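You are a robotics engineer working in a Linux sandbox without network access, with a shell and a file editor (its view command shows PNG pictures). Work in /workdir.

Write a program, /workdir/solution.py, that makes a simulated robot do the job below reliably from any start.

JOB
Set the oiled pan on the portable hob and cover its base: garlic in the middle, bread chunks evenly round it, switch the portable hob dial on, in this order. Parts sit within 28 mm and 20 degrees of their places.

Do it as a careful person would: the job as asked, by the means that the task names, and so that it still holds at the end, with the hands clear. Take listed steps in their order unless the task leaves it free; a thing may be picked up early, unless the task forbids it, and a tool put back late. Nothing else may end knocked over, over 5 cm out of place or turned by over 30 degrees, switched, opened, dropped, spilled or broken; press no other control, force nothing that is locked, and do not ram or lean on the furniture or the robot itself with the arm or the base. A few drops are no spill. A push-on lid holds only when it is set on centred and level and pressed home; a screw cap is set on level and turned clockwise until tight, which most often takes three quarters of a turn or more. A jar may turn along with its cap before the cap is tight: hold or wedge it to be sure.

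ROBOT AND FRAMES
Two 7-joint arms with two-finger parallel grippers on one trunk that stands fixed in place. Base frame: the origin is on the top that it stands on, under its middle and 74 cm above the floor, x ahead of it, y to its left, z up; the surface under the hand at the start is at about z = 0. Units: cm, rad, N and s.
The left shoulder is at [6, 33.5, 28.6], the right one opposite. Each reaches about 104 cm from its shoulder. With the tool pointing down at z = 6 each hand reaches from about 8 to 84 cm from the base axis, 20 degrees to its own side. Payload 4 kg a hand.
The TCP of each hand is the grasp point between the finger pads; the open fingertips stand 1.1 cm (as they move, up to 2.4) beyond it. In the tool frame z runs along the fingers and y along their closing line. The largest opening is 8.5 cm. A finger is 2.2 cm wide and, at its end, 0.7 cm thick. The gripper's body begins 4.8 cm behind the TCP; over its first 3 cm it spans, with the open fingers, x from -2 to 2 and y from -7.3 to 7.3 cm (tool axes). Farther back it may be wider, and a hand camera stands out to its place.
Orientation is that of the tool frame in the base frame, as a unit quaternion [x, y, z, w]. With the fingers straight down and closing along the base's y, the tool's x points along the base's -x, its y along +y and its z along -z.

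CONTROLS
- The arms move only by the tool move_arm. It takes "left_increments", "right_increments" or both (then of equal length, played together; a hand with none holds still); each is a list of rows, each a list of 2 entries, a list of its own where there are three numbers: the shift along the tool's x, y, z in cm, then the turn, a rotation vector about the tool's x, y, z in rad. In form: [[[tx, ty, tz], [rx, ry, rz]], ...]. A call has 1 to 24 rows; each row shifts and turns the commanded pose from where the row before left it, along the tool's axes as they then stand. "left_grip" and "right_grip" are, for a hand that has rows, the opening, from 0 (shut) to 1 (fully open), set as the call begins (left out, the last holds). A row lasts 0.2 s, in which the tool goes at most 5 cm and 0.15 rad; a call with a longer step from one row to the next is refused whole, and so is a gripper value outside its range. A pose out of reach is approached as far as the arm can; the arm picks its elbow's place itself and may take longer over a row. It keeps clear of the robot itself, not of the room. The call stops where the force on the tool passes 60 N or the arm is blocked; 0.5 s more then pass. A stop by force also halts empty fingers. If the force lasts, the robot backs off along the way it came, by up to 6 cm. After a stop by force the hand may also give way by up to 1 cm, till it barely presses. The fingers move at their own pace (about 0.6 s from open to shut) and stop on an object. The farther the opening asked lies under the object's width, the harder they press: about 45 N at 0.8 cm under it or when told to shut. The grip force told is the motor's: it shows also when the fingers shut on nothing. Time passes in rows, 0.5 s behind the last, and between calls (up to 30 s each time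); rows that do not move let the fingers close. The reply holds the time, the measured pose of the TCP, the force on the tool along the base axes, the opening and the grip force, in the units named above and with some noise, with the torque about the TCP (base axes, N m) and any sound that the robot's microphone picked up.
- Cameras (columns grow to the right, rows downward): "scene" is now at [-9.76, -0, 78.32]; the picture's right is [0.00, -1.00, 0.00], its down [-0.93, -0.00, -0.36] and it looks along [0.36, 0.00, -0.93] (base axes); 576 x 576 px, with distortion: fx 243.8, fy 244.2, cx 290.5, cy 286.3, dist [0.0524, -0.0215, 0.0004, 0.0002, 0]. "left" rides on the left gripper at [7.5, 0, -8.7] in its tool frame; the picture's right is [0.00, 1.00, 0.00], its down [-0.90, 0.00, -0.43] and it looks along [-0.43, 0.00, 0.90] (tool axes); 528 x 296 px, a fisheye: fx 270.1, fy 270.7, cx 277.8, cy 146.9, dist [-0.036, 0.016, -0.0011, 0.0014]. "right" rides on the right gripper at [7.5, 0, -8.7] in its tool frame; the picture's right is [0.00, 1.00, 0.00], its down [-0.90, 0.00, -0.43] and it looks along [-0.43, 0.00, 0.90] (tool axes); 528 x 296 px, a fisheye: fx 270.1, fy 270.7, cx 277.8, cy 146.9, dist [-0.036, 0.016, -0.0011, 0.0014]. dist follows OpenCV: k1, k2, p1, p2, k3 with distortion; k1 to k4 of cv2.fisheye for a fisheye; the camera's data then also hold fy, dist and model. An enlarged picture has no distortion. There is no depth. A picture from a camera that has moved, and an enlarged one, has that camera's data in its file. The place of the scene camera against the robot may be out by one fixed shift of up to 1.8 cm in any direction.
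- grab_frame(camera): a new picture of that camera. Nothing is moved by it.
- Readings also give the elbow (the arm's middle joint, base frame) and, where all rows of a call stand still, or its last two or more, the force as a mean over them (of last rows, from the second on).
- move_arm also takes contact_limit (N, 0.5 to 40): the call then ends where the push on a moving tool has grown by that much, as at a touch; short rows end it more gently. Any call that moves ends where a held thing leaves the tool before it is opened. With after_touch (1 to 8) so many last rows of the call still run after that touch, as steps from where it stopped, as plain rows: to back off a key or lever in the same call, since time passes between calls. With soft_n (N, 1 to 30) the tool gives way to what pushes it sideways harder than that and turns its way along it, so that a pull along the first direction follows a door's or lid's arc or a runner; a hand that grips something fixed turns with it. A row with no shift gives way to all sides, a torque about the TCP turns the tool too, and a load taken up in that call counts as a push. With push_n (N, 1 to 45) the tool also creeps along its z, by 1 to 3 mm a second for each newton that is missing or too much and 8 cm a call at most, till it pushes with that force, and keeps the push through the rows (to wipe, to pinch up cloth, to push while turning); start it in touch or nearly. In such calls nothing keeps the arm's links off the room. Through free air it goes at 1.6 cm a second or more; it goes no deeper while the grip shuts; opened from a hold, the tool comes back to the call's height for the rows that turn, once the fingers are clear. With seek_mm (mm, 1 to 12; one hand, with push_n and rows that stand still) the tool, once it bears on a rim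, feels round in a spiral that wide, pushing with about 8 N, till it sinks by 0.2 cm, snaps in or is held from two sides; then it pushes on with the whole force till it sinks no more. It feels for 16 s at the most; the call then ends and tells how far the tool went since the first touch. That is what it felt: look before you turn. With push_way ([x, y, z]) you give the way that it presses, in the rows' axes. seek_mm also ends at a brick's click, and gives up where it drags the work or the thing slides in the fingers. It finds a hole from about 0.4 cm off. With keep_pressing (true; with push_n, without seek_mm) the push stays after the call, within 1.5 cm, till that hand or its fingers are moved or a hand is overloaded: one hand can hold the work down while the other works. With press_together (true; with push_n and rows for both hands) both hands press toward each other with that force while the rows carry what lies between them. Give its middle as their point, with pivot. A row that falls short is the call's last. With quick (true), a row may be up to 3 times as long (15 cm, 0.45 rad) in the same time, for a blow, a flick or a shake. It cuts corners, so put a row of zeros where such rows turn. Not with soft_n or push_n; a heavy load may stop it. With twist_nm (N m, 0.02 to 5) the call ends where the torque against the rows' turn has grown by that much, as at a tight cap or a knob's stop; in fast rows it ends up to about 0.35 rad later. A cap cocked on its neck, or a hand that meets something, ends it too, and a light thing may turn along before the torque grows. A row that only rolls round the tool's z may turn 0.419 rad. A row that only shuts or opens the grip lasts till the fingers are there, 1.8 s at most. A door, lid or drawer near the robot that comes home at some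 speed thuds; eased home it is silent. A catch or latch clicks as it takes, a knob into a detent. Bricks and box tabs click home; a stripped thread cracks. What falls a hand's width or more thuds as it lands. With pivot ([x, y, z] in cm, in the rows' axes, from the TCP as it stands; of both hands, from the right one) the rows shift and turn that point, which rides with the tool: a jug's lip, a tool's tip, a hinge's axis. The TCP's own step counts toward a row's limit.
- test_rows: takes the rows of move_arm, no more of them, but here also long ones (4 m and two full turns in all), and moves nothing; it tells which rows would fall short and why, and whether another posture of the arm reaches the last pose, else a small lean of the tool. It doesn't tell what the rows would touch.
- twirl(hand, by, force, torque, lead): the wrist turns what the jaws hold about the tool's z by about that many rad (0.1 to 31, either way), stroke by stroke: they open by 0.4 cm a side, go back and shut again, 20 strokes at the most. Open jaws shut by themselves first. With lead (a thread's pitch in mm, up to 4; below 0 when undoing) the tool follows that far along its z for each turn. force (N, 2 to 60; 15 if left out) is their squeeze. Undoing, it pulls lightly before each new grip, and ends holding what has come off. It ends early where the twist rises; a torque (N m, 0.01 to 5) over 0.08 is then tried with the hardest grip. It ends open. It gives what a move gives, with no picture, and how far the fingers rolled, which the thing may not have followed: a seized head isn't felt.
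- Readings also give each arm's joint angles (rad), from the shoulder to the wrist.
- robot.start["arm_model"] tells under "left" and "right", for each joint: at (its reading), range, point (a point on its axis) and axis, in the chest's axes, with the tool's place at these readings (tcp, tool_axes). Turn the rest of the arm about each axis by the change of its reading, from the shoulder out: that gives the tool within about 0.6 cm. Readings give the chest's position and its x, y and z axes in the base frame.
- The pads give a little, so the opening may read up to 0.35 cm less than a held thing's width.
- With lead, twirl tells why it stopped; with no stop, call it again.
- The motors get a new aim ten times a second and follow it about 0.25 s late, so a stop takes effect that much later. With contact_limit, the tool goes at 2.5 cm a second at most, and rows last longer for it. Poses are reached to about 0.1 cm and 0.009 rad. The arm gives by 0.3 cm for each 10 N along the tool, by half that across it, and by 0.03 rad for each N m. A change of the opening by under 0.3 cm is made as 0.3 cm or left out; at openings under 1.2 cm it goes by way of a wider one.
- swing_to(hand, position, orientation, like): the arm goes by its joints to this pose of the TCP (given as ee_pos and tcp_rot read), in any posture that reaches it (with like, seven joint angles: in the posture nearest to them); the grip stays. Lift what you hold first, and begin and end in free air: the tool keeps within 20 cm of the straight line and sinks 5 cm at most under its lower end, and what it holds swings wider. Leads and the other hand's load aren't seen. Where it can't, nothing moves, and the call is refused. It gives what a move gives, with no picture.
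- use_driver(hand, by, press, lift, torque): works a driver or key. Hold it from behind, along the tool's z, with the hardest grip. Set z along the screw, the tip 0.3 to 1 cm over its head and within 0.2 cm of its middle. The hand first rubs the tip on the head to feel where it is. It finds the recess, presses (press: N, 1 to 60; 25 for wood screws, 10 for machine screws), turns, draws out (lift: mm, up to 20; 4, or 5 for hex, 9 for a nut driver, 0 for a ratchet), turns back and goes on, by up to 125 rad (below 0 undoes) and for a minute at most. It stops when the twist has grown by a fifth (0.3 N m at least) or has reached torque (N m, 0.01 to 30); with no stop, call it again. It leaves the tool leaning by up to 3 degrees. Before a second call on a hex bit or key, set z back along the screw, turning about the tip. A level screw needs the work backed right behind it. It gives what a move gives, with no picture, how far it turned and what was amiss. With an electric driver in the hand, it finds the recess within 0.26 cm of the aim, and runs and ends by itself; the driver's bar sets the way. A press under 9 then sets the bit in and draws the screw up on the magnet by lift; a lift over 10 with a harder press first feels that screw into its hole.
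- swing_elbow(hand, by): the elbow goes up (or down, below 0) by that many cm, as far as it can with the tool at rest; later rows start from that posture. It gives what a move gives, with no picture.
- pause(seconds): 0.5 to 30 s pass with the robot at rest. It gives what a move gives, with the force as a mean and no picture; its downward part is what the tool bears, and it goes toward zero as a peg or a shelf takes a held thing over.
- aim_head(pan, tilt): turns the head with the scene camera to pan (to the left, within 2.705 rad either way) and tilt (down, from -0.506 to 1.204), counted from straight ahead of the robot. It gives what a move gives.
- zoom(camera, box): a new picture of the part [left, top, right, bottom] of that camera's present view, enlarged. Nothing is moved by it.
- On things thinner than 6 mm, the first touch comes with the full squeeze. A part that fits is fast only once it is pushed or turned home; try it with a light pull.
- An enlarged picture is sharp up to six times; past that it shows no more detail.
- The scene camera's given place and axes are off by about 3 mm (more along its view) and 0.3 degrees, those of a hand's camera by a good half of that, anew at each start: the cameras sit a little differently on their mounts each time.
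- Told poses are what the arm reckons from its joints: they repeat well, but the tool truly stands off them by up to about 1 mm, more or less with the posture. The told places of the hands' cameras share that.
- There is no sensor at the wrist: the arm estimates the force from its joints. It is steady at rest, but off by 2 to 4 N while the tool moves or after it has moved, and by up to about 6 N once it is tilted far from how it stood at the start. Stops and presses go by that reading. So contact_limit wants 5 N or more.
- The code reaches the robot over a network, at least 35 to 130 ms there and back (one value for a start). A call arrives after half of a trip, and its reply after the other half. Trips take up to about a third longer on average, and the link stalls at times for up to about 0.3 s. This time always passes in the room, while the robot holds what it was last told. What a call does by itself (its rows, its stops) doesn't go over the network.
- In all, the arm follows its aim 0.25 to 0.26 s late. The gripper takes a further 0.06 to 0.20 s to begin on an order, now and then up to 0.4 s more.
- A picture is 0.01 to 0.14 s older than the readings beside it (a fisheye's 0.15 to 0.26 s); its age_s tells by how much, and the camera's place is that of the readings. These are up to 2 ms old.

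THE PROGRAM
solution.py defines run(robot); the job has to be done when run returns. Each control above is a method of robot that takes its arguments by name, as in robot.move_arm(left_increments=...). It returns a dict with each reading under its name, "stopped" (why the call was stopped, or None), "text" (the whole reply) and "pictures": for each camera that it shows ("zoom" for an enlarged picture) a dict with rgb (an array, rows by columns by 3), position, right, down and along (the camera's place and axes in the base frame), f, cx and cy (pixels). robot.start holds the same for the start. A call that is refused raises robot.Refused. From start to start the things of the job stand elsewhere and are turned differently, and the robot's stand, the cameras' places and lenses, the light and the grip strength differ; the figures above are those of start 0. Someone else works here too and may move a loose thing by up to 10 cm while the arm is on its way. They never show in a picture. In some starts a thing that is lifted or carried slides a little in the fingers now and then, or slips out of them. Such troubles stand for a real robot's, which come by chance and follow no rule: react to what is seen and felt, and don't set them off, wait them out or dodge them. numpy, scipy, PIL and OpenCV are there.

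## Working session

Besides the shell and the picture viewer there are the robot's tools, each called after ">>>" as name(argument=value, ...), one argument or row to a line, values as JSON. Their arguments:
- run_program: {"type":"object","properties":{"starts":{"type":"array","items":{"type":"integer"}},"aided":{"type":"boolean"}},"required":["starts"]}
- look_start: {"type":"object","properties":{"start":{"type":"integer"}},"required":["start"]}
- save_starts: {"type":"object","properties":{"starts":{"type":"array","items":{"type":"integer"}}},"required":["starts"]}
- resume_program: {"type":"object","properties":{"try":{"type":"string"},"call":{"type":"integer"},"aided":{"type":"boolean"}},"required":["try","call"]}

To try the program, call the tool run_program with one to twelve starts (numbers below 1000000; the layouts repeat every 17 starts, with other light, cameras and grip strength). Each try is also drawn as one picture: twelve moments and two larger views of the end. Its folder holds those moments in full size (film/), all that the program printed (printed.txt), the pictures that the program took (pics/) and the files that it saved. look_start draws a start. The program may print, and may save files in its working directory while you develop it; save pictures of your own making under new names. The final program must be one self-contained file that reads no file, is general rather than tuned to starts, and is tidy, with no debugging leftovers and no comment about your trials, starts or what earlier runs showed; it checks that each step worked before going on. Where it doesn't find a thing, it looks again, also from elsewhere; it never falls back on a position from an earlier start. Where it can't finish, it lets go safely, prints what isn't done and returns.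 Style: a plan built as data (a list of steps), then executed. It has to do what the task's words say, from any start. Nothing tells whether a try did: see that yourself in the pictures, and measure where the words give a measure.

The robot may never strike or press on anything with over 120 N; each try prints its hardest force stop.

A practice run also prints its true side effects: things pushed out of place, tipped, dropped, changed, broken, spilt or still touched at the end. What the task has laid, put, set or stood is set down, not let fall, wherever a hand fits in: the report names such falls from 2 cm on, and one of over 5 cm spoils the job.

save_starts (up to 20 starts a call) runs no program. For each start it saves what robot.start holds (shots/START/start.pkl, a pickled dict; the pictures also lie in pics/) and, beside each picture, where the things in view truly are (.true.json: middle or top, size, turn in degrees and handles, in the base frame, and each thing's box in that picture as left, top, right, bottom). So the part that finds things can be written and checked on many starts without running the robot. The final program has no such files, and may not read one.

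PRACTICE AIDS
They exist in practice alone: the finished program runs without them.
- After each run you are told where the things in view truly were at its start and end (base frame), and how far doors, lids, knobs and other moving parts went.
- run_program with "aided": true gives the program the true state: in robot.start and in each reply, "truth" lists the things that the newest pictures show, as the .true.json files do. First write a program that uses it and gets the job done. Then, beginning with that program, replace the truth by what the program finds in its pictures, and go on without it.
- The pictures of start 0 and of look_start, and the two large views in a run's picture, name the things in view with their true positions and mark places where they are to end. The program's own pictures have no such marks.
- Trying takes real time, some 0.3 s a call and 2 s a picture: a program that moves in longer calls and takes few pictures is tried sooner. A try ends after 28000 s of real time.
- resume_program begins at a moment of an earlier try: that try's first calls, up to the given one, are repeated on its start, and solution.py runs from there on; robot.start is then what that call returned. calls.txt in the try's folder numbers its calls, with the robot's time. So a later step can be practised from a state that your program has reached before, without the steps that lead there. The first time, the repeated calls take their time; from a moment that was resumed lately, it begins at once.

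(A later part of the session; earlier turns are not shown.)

>>> run_program(
  starts=[1046,1047,1048,1049,1050,1051,1052,1053,1054],
)

```text
start 1046: the program ran to its end; ended at 1537 s after 825 calls; force stops 0; side effects: none; picture: runs/067_start1046/film.png
truly, at the start (base frame, cm): oiled pan middle [32.4, 30.7, 3.3], turned 64.0 degrees; garlic clove middle [49.2, -31.1, 0.9], turned -118.0 degrees; bread chunk middle [35.2, -27.7, 3.1], turned 90.0 degrees; bread chunk middle [21.9, -8.6, 1.5], turned -80.0 degrees; bread chunk middle [36.5, -12.6, 3.1], turned -8.0 degrees; bread chunk middle [23.0, -33.8, 1.5], turned -26.0 degrees; bread chunk middle [18.4, -22.5, 1.5], turned -40.0 degrees; bread chunk middle [27.8, -26.5, 3.1], turned 89.0 degrees; bread chunk middle [42.0, -37.1, 1.5], turned -65.0 degrees; bread chunk middle [42.8, -24.3, 3.1], turned -55.0 degrees; portable hob dial middle [23.8, 1.9, 6.3], turned to 0.0 degrees (shut 0.0, open 90.0); leaflet middle [62.4, -21.6, 13.3], turned -90.0 degrees; bread board middle [36.0, -20.2, 0.8], turned -92.0 degrees
truly, at the end (base frame, cm): oiled pan middle [35.5, 13.9, 8.5], turned -150.0 degrees; garlic clove middle [38.9, 8.5, 6.6], turned -91.0 degrees; bread chunk middle [44.3, 8.4, 7.2], turned 1.0 degrees; bread chunk middle [34.1, 4.4, 7.2], turned -134.0 degrees; bread chunk middle [43.5, 12.8, 7.2], turned 47.0 degrees; bread chunk middle [43.0, 3.7, 7.2], turned -43.0 degrees; bread chunk middle [33.2, 8.7, 7.2], turned 174.0 degrees; bread chunk middle [38.8, 3.1, 7.2], turned -92.0 degrees; bread chunk middle [38.9, 14.2, 7.2], turned 88.0 degrees; bread chunk middle [34.7, 13.4, 7.2], turned 137.0 degrees; portable hob dial middle [23.8, 1.9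, 6.3], turned to 90.0 degrees (shut 0.0, open 90.0); bread board middle [36.0, -20.1, 0.8], turned -92.0 degrees
truly, parts that move: portable hob dial turns from 0 (shut) to 90 (open) degrees: 0 at the start, 0 to 90 on the way, 90 at the end
lay a bread chunk in place 7: the bread chunk has slipped
lay a bread chunk in place 7: the bread chunk has slipped
lay a bread chunk in place 7: the right arm ended 5.7 cm and 0.42 rad short (stopped in row 17 (right hand): the held thing left the tool; the commanded pose is now the measured one)
lay a bread chunk in place 8: the right arm ended 8.8 cm and 0.15 rad short (stopped in row 9 (right hand): the held thing left the tool; the commanded pose is now the measured one)
Done: the pan is on the hob with its base covered, and the hob is on.

start 1047: the program ran to its end; ended at 1527 s after 797 calls; force stops 0; side effects: none; picture: runs/067_start1047/film.png
truly, at the start (base frame, cm): oiled pan middle [45.1, 36.2, 3.3], turned 161.0 degrees; garlic clove middle [28.1, -39.7, 2.5], turned -85.0 degrees; bread chunk middle [21.4, -42.8, 1.5], turned 12.0 degrees; bread chunk middle [32.4, -47.7, 1.5], turned -125.0 degrees; bread chunk middle [36.8, -23.0, 3.1], turned -7.0 degrees; bread chunk middle [33.7, -31.2, 3.1], turned 127.0 degrees; bread chunk middle [36.1, -38.2, 3.1], turned -5.0 degrees; bread chunk middle [46.6, -16.6, 1.5], turned 166.0 degrees; bread chunk middle [44.1, -30.6, 3.1], turned 89.0 degrees; bread chunk middle [28.6, -18.8, 3.1], turned -148.0 degrees; portable hob dial middle [23.8, -8.1, 6.3], turned to 0.0 degrees (shut 0.0, open 90.0); leaflet middle [62.4, -32.4, 13.3], turned -90.0 degrees; bread board middle [36.3, -30.6, 0.8], turned -91.0 degrees
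truly, at the end (base frame, cm): oiled pan middle [35.3, 4.1, 8.5], turned -150.0 degrees; garlic clove middle [38.9, -1.4, 6.6], turned -83.0 degrees; bread chunk middle [33.6, -1.3, 7.2], turned 179.0 degrees; bread chunk middle [33.9, -5.6, 7.2], turned -134.0 degrees; bread chunk middle [38.5, -6.9, 7.2], turned -89.0 degrees; bread chunk middle [44.1, -1.4, 7.2], turned -2.0 degrees; bread chunk middle [38.7, 4.2, 7.2], turned 92.0 degrees; bread chunk middle [42.9, -6.0, 7.2], turned -42.0 degrees; bread chunk middle [43.1, 3.0, 7.2], turned 47.0 degrees; bread chunk middle [34.4, 3.2, 7.2], turned 139.0 degrees; portable hob dial middle [23.8, -8.1, 6.3], turned to 90.0 degrees (shut 0.0, open 90.0); bread board middle [36.3, -30.6, 0.8], turned -91.0 degrees
truly, parts that move: portable hob dial turns from 0 (shut) to 90 (open) degrees: 0 at the start, 0 to 90 on the way, 90 at the end
lay a bread chunk in place 1: the right arm ended 12.7 cm and 0.46 rad short (stopped in row 16 (right hand): the held thing left the tool; the commanded pose is now the measured one)
lay a bread chunk in place 7: the right arm ended 3.9 cm and 0.00 rad short (stopped in row 3 (right hand): the held thing left the tool; the commanded pose is now the measured one)
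lay a bread chunk in place 8: the right arm ended 3.5 cm and 0.00 rad short (stopped in row 3 (right hand): the held thing left the tool; the commanded pose is now the measured one)
Done: the pan is on the hob with its base covered, and the hob is on.

start 1048: the program ran to its end; ended at 998 s after 589 calls; force stops 0; side effects: none; picture: runs/067_start1048/film.png
truly, at the start (base frame, cm): oiled pan middle [32.6, 42.5, 3.3], turned -38.0 degrees; garlic clove middle [42.8, -31.8, 2.5], turned -88.0 degrees; bread chunk middle [28.1, -37.3, 1.5], turned -49.0 degrees; bread chunk middle [19.2, -23.9, 1.5], turned 166.0 degrees; bread chunk middle [35.3, -12.5, 3.1], turned -6.0 degrees; bread chunk middle [46.3, -12.2, 3.1], turned 118.0 degrees; bread chunk middle [34.9, -27.8, 3.1], turned -4.0 degrees; bread chunk middle [27.2, -23.6, 3.1], turned 92.0 degrees; bread chunk middle [42.8, -19.9, 3.1], turned 91.0 degrees; bread chunk middle [20.4, -32.1, 1.5], turned 158.0 degrees; portable hob dial middle [23.8, 1.9, 6.3], turned to 0.0 degrees (shut 0.0, open 90.0); leaflet middle [62.5, -17.9, 13.3], turned -90.0 degrees; bread board middle [35.0, -20.1, 0.8], turned -90.0 degrees
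truly, at the end (base frame, cm): oiled pan middle [36.3, 13.7, 8.5], turned -152.0 degrees; garlic clove middle [39.5, 8.2, 6.6], turned -92.0 degrees; bread chunk middle [44.9, 7.9, 7.2], turned 0.0 degrees; bread chunk middle [39.1, 2.6, 7.2], turned -89.0 degrees; bread chunk middle [34.5, 4.1, 7.2], turned -134.0 degrees; bread chunk middle [44.1, 12.5, 7.2], turned 44.0 degrees; bread chunk middle [39.8, 13.6, 7.2], turned 90.0 degrees; bread chunk middle [43.6, 3.5, 7.2], turned -46.0 degrees; bread chunk middle [35.2, 12.8, 7.2], turned 134.0 degrees; bread chunk middle [33.8, 8.6, 7.2], turned 180.0 degrees; portable hob dial middle [23.8, 1.9, 6.3], turned to 90.0 degrees (shut 0.0, open 90.0); bread board middle [35.0, -20.1, 0.8], turned -90.0 degrees
truly, parts that move: portable hob dial turns from 0 (shut) to 90 (open) degrees: 0 at the start, 0 to 90 on the way, 90 at the end
lay a bread chunk in place 6: the bread chunk has slipped
lay a bread chunk in place 7: the bread chunk has slipped
Done: the pan is on the hob with its base covered, and the hob is on.

start 1049: the program ran to its end; ended at 1569 s after 842 calls; force stops 0; side effects: none; picture: runs/067_start1049/film.png
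truly, at the start (base frame, cm): oiled pan middle [40.8, 47.8, 3.3], turned 31.0 degrees; garlic clove middle [42.7, -21.5, 2.5], turned 31.0 degrees; bread chunk middle [30.0, -30.0, 1.5], turned -147.0 degrees; bread chunk middle [44.8, -30.1, 1.5], turned 85.0 degrees; bread chunk middle [36.9, -8.0, 3.1], turned -6.0 degrees; bread chunk middle [18.6, -2.1, 1.5], turned -64.0 degrees; bread chunk middle [18.2, -16.3, 1.5], turned 172.0 degrees; bread chunk middle [48.4, -2.4, 2.5], turned 161.0 degrees; bread chunk middle [44.3, -15.5, 3.1], turned 90.0 degrees; bread chunk middle [28.6, -21.3, 3.1], turned 86.0 degrees; portable hob dial middle [23.8, 6.9, 6.3], turned to 0.0 degrees (shut 0.0, open 90.0); leaflet middle [62.4, -16.6, 13.3], turned -90.0 degrees; bread board middle [36.5, -15.6, 0.8], turned -91.0 degrees
truly, at the end (base frame, cm): oiled pan middle [35.4, 18.3, 8.5], turned -148.0 degrees; garlic clove middle [38.9, 12.8, 6.6], turned -87.0 degrees; bread chunk middle [34.2, 8.6, 7.2], turned -131.0 degrees; bread chunk middle [38.9, 7.3, 7.2], turned -84.0 degrees; bread chunk middle [34.2, 17.3, 7.2], turned 136.0 degrees; bread chunk middle [33.9, 12.8, 7.2], turned 180.0 degrees; bread chunk middle [44.4, 13.0, 7.2], turned 2.0 degrees; bread chunk middle [43.4, 8.5, 7.2], turned -43.0 degrees; bread chunk middle [43.3, 17.5, 7.2], turned 48.0 degrees; bread chunk middle [38.7, 18.6, 7.2], turned 93.0 degrees; portable hob dial middle [23.8, 6.9, 6.3], turned to 90.0 degrees (shut 0.0, open 90.0); bread board middle [36.5, -15.8, 0.8], turned -91.0 degrees
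truly, parts that move: portable hob dial turns from 0 (shut) to 90 (open) degrees: 0 at the start, 0 to 90 on the way, 90 at the end
lay a garlic clove in place 0: the fingers found no garlic clove
lay a bread chunk in place 8: the fingers found no bread chunk
lay a bread chunk in place 8: the bread chunk has slipped
lay a bread chunk in place 8: the fingers found no bread chunk
Done: the pan is on the hob with its base covered, and the hob is on.

start 1050: the program ran to its end; ended at 1156 s after 607 calls; force stops 0; side effects: none; picture: runs/067_start1050/film.png
truly, at the start (base frame, cm): oiled pan middle [37.6, 40.6, 3.3], turned -142.0 degrees; garlic clove middle [14.2, -5.8, 0.9], turned -72.0 degrees; bread chunk middle [20.6, -15.5, 3.1], turned -178.0 degrees; bread chunk middle [23.4, -37.0, 1.5], turned -10.0 degrees; bread chunk middle [12.7, -22.8, 1.5], turned -176.0 degrees; bread chunk middle [27.4, -18.4, 3.1], turned 21.0 degrees; bread chunk middle [30.3, -25.9, 3.1], turned -8.0 degrees; bread chunk middle [42.2, -7.7, 3.1], turned -170.0 degrees; bread chunk middle [37.3, -36.6, 1.5], turned 117.0 degrees; bread chunk middle [40.4, -25.2, 3.1], turned -148.0 degrees; portable hob dial middle [18.8, 1.9, 6.3], turned to 0.0 degrees (shut 0.0, open 90.0); leaflet middle [57.0, -27.1, 13.3], turned -88.0 degrees; bread board middle [30.8, -18.3, 0.8], turned -93.0 degrees
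truly, at the end (base frame, cm): oiled pan middle [30.6, 13.6, 8.5], turned -149.0 degrees; garlic clove middle [34.2, 8.3, 6.6], turned -89.0 degrees; bread chunk middle [34.2, 13.9, 7.2], turned 92.0 degrees; bread chunk middle [29.6, 3.6, 7.2], turned -130.0 degrees; bread chunk middle [29.9, 12.6, 7.2], turned 138.0 degrees; bread chunk middle [38.3, 12.6, 7.2], turned 45.0 degrees; bread chunk middle [28.8, 8.2, 7.2], turned -177.0 degrees; bread chunk middle [38.6, 3.4, 7.2], turned -43.0 degrees; bread chunk middle [34.2, 2.6, 7.2], turned -88.0 degrees; bread chunk middle [39.8, 8.3, 7.2], turned 4.0 degrees; portable hob dial middle [18.8, 1.9, 6.3], turned to 90.0 degrees (shut 0.0, open 90.0); bread board middle [30.8, -18.3, 0.8], turned -93.0 degrees; leaflet middle [57.0, -27.1, 13.3], turned -88.0 degrees
truly, parts that move: portable hob dial turns from 0 (shut) to 90 (open) degrees: 0 at the start, 0 to 90 on the way, 90 at the end
lay a bread chunk in place 6: a bread chunk is not where it was seen
lay a bread chunk in place 7: the bread chunk has slipped
Done: the pan is on the hob with its base covered, and the hob is on.

start 1051: the program ran to its end; ended at 2014 s after 1059 calls; force stops 0; side effects: none; picture: runs/067_start1051/film.png
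truly, at the start (base frame, cm): oiled pan middle [38.4, 39.0, 3.3], turned -125.0 degrees; garlic clove middle [47.4, -27.6, 2.5], turned -170.0 degrees; bread chunk middle [38.3, -14.4, 3.1], turned -67.0 degrees; bread chunk middle [33.9, -29.2, 3.1], turned -23.0 degrees; bread chunk middle [17.4, -18.4, 1.5], turned -14.0 degrees; bread chunk middle [27.6, -13.8, 3.1], turned -107.0 degrees; bread chunk middle [27.6, -41.7, 1.5], turned -65.0 degrees; bread chunk middle [49.6, -13.8, 2.1], turned 131.0 degrees; bread chunk middle [44.6, -22.5, 3.1], turned 97.0 degrees; bread chunk middle [18.7, -26.3, 1.5], turned 122.0 degrees; portable hob dial middle [23.8, -3.1, 6.3], turned to 0.0 degrees (shut 0.0, open 90.0); leaflet middle [62.8, -28.0, 13.3], turned -90.0 degrees; bread board middle [36.9, -23.5, 0.8], turned -83.0 degrees
truly, at the end (base frame, cm): oiled pan middle [35.3, 9.0, 8.5], turned -146.0 degrees; garlic clove middle [38.9, 3.8, 6.6], turned -88.0 degrees; bread chunk middle [39.2, -1.7, 7.2], turned -85.0 degrees; bread chunk middle [33.4, 3.5, 7.2], turned -173.0 degrees; bread chunk middle [38.7, 8.8, 7.2], turned 89.0 degrees; bread chunk middle [34.6, -0.8, 7.2], turned -132.0 degrees; bread chunk middle [44.2, 4.4, 7.2], turned 8.0 degrees; bread chunk middle [43.6, -0.6, 7.2], turned -41.0 degrees; bread chunk middle [43.2, 8.4, 7.2], turned 50.0 degrees; bread chunk middle [34.4, 8.3, 7.2], turned 140.0 degrees; portable hob dial middle [23.8, -3.1, 6.3], turned to 90.0 degrees (shut 0.0, open 90.0); bread board middle [36.9, -23.5, 0.8], turned -83.0 degrees
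truly, parts that move: portable hob dial turns from 0 (shut) to 90 (open) degrees: 0 at the start, 0 to 90 on the way, 90 at the end
lay a bread chunk in place 8: the bread chunk has slipped
lay a bread chunk in place 8: the right arm ended 3.4 cm and 0.00 rad short (stopped in row 3 (right hand): the held thing left the tool; the commanded pose is now the measured one)
lay a bread chunk in place 8: the fingers found no bread chunk
lay a bread chunk in place 8: the bread chunk does not stay in its place
Done: the pan is on the hob with its base covered, and the hob is on.

start 1052: the program ran to its end; ended at 1786 s after 994 calls; force stops 0; side effects: none; picture: runs/067_start1052/film.png
truly, at the start (base frame, cm): oiled pan middle [34.5, 37.1, 3.3], turned 63.0 degrees; garlic clove middle [28.8, -36.9, 0.9], turned -81.0 degrees; bread chunk middle [18.5, -17.8, 1.5], turned 72.0 degrees; bread chunk middle [18.2, -26.0, 1.5], turned 141.0 degrees; bread chunk middle [35.3, -12.5, 3.1], turned -6.0 degrees; bread chunk middle [25.8, -27.2, 3.1], turned -63.0 degrees; bread chunk middle [34.9, -27.7, 3.1], turned -4.0 degrees; bread chunk middle [47.4, -6.3, 2.0], turned 29.0 degrees; bread chunk middle [42.8, -19.9, 3.1], turned 91.0 degrees; bread chunk middle [42.5, -31.5, 3.1], turned -178.0 degrees; portable hob dial middle [23.8, 1.9, 6.3], turned to 0.0 degrees (shut 0.0, open 90.0); leaflet middle [61.1, -22.7, 13.3], turned -91.0 degrees; bread board middle [35.0, -20.1, 0.8], turned -90.0 degrees
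truly, at the end (base frame, cm): oiled pan middle [36.2, 13.7, 8.5], turned -150.0 degrees; garlic clove middle [39.6, 8.3, 6.6], turned -89.0 degrees; bread chunk middle [34.9, 4.1, 7.2], turned -136.0 degrees; bread chunk middle [35.4, 12.9, 7.2], turned 137.0 degrees; bread chunk middle [34.1, 8.4, 7.2], turned 176.0 degrees; bread chunk middle [45.2, 8.2, 7.2], turned -3.0 degrees; bread chunk middle [39.8, 13.7, 7.2], turned 89.0 degrees; bread chunk middle [44.0, 3.6, 7.2], turned -47.0 degrees; bread chunk middle [44.2, 12.6, 7.2], turned 45.0 degrees; bread chunk middle [39.6, 2.7, 7.2], turned -91.0 degrees; portable hob dial middle [23.8, 1.9, 6.3], turned to 90.0 degrees (shut 0.0, open 90.0); bread board middle [35.0, -20.1, 0.8], turned -90.0 degrees
truly, parts that move: portable hob dial turns from 0 (shut) to 90 (open) degrees: 0 at the start, 0 to 90 on the way, 90 at the end
lay a bread chunk in place 6: the fingers found no bread chunk
lay a bread chunk in place 6: the bread chunk has slipped
lay a bread chunk in place 6: it found no way there; nothing moved
lay a bread chunk in place 6: the right arm ended 18.3 cm and 0.72 rad short (stopped in row 6 (right hand): the held thing left the tool; the commanded pose is now the measured one)
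lay a bread chunk in place 8: the right arm ended 22.7 cm and 0.73 rad short (stopped in row 1 (right hand): the held thing left the tool; the commanded pose is now the measured one)
Done: the pan is on the hob with its base covered, and the hob is on.

start 1053: the program ran to its end; ended at 1330 s after 733 calls; force stops 0; side effects: none; picture: runs/067_start1053/film.png
truly, at the start (base frame, cm): oiled pan middle [44.6, 39.9, 3.3], turned -19.0 degrees; garlic clove middle [47.1, -9.8, 2.5], turned -170.0 degrees; bread chunk middle [39.0, -37.0, 1.5], turned -43.0 degrees; bread chunk middle [28.2, -23.5, 3.1], turned 169.0 degrees; bread chunk middle [37.3, -10.8, 3.1], turned -3.0 degrees; bread chunk middle [26.7, -35.9, 1.5], turned 12.0 degrees; bread chunk middle [17.7, -17.8, 1.5], turned -66.0 degrees; bread chunk middle [17.8, -5.3, 1.5], turned 151.0 degrees; bread chunk middle [45.2, -17.8, 3.1], turned 93.0 degrees; bread chunk middle [41.1, -28.3, 3.1], turned -19.0 degrees; portable hob dial middle [23.8, 1.9, 6.3], turned to 0.0 degrees (shut 0.0, open 90.0); bread board middle [37.4, -18.3, 0.8], turned -87.0 degrees; leaflet middle [61.9, -24.7, 13.3], turned -92.0 degrees
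truly, at the end (base frame, cm): oiled pan middle [35.1, 13.8, 8.5], turned -150.0 degrees; garlic clove middle [38.4, 8.3, 6.6], turned -91.0 degrees; bread chunk middle [44.1, 8.0, 7.2], turned 0.0 degrees; bread chunk middle [32.8, 8.6, 7.2], turned -176.0 degrees; bread chunk middle [33.9, 12.6, 7.2], turned 133.0 degrees; bread chunk middle [38.2, 2.8, 7.2], turned -88.0 degrees; bread chunk middle [33.7, 4.3, 7.2], turned -132.0 degrees; bread chunk middle [42.6, 3.5, 7.2], turned -39.0 degrees; bread chunk middle [43.1, 12.8, 7.2], turned 46.0 degrees; bread chunk middle [37.9, 13.9, 7.2], turned 88.0 degrees; portable hob dial middle [23.8, 1.9, 6.3], turned to 90.0 degrees (shut 0.0, open 90.0); bread board middle [37.4, -18.3, 0.8], turned -87.0 degrees
truly, parts that move: portable hob dial turns from 0 (shut) to 90 (open) degrees: 0 at the start, 0 to 90 on the way, 90 at the end
lay a bread chunk in place 1: the fingers found no bread chunk
lay a bread chunk in place 5: the right arm ended 8.5 cm and 0.53 rad short (stopped in row 16 (right hand): the held thing left the tool; the commanded pose is now the measured one)
Done: the pan is on the hob with its base covered, and the hob is on.

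start 1054: the program ran to its end; ended at 4053 s after 2163 calls; force stops 0; side effects: chunk broken; chunk broken; picture: runs/067_start1054/film.png
truly, at the start (base frame, cm): oiled pan middle [47.2, 26.5, 3.3], turned 15.0 degrees; garlic clove middle [43.6, -16.4, 0.9], turned -55.0 degrees; bread chunk middle [27.3, -11.7, 2.3], turned -178.0 degrees; bread chunk middle [29.6, -38.6, 2.4], turned -73.0 degrees; bread chunk middle [13.4, -18.8, 1.5], turned -22.0 degrees; bread chunk middle [22.6, -34.9, 3.1], turned -23.0 degrees; bread chunk middle [39.9, -41.7, 1.5], turned 63.0 degrees; bread chunk middle [15.7, -27.1, 1.5], turned 80.0 degrees; bread chunk middle [37.8, -24.9, 3.1], turned 91.0 degrees; bread chunk middle [40.6, -34.9, 3.1], turned -162.0 degrees; portable hob dial middle [18.8, -3.1, 6.3], turned to 0.0 degrees (shut 0.0, open 90.0); leaflet middle [57.4, -26.6, 13.3], turned -90.0 degrees; bread board middle [30.0, -25.1, 0.8], turned -90.0 degrees
truly, at the end (base frame, cm): oiled pan middle [30.8, 9.4, 8.5], turned -150.0 degrees; garlic clove middle [34.2, 4.1, 6.6], turned -91.0 degrees; bread chunk middle [38.4, -0.7, 7.2], turned -46.0 degrees; bread chunk middle [28.6, 4.4, 7.2], turned 176.0 degrees; bread chunk middle [34.0, -1.0, 7.2], turned -93.0 degrees; bread chunk middle [29.8, 8.7, 7.2], turned 137.0 degrees; bread chunk middle [38.6, 8.4, 7.1], turned 45.0 degrees; bread chunk middle [29.4, -0.1, 7.2], turned -131.0 degrees; bread chunk middle [34.3, 9.7, 7.2], turned 92.0 degrees; bread chunk middle [39.6, 4.0, 7.2], turned -2.0 degrees; portable hob dial middle [18.8, -3.1, 6.3], turned to 90.0 degrees (shut 0.0, open 90.0); bread board middle [29.9, -25.5, 0.8], turned -90.0 degrees
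truly, parts that move: portable hob dial turns from 0 (shut) to 90 (open) degrees: 0 at the start, 0 to 90 on the way, 90 at the end
lay a garlic clove in place 0: a garlic clove is not where it was seen
lay a garlic clove in place 0: the garlic clove has slipped
lay a bread chunk in place 1: the bread chunk has slipped
lay a bread chunk in place 3: the right arm ended 1.9 cm and 0.07 rad short (stopped in row 17 (right hand): the held thing left the tool; the commanded pose is now the measured one)
lay a bread chunk in place 3: the bread chunk has slipped
lay a bread chunk in place 4: the fingers found no bread chunk
lay a bread chunk in place 4: the bread chunk has slipped
lay a bread chunk in place 6: the right arm ended 7.7 cm and 0.56 rad short (stopped in row 24 (right hand): the held thing left the tool; the commanded pose is now the measured one)
lay a bread chunk in place 6: the bread chunk has slipped
lay a bread chunk in place 6: the right arm ended 8.8 cm and 0.39 rad short (stopped in row 22 (right hand): the held thing left the tool; the commanded pose is now the measured one)
lay a bread chunk in place 6: the right arm ended 3.7 cm and 0.00 rad short (stopped in row 3 (right hand): the held thing left the tool; the commanded pose is now the measured one)
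lay a bread chunk in place 6: the bread chunk has slipped
lay a bread chunk in place 8: the right arm ended 3.8 cm and 0.00 rad short (stopped in row 3 (right hand): the held thing left the tool; the commanded pose is now the measured one)
lay a bread chunk in place 8: the right arm ended 3.6 cm and 0.00 rad short (stopped in row 3 (right hand): the held thing left the tool; the commanded pose is now the measured one)
lay a bread chunk in place 8: the bread chunk has slipped
lay a bread chunk in place 8: the right arm ended 2.7 cm and 0.01 rad short (stopped in row 3 (right hand): the held thing left the tool; the commanded pose is now the measured one)
lay a bread chunk in place 8: the right arm ended 3.6 cm and 0.00 rad short (stopped in row 3 (right hand): the held thing left the tool; the commanded pose is now the measured one)
Done: the pan is on the hob with its base covered, and the hob is on.
```

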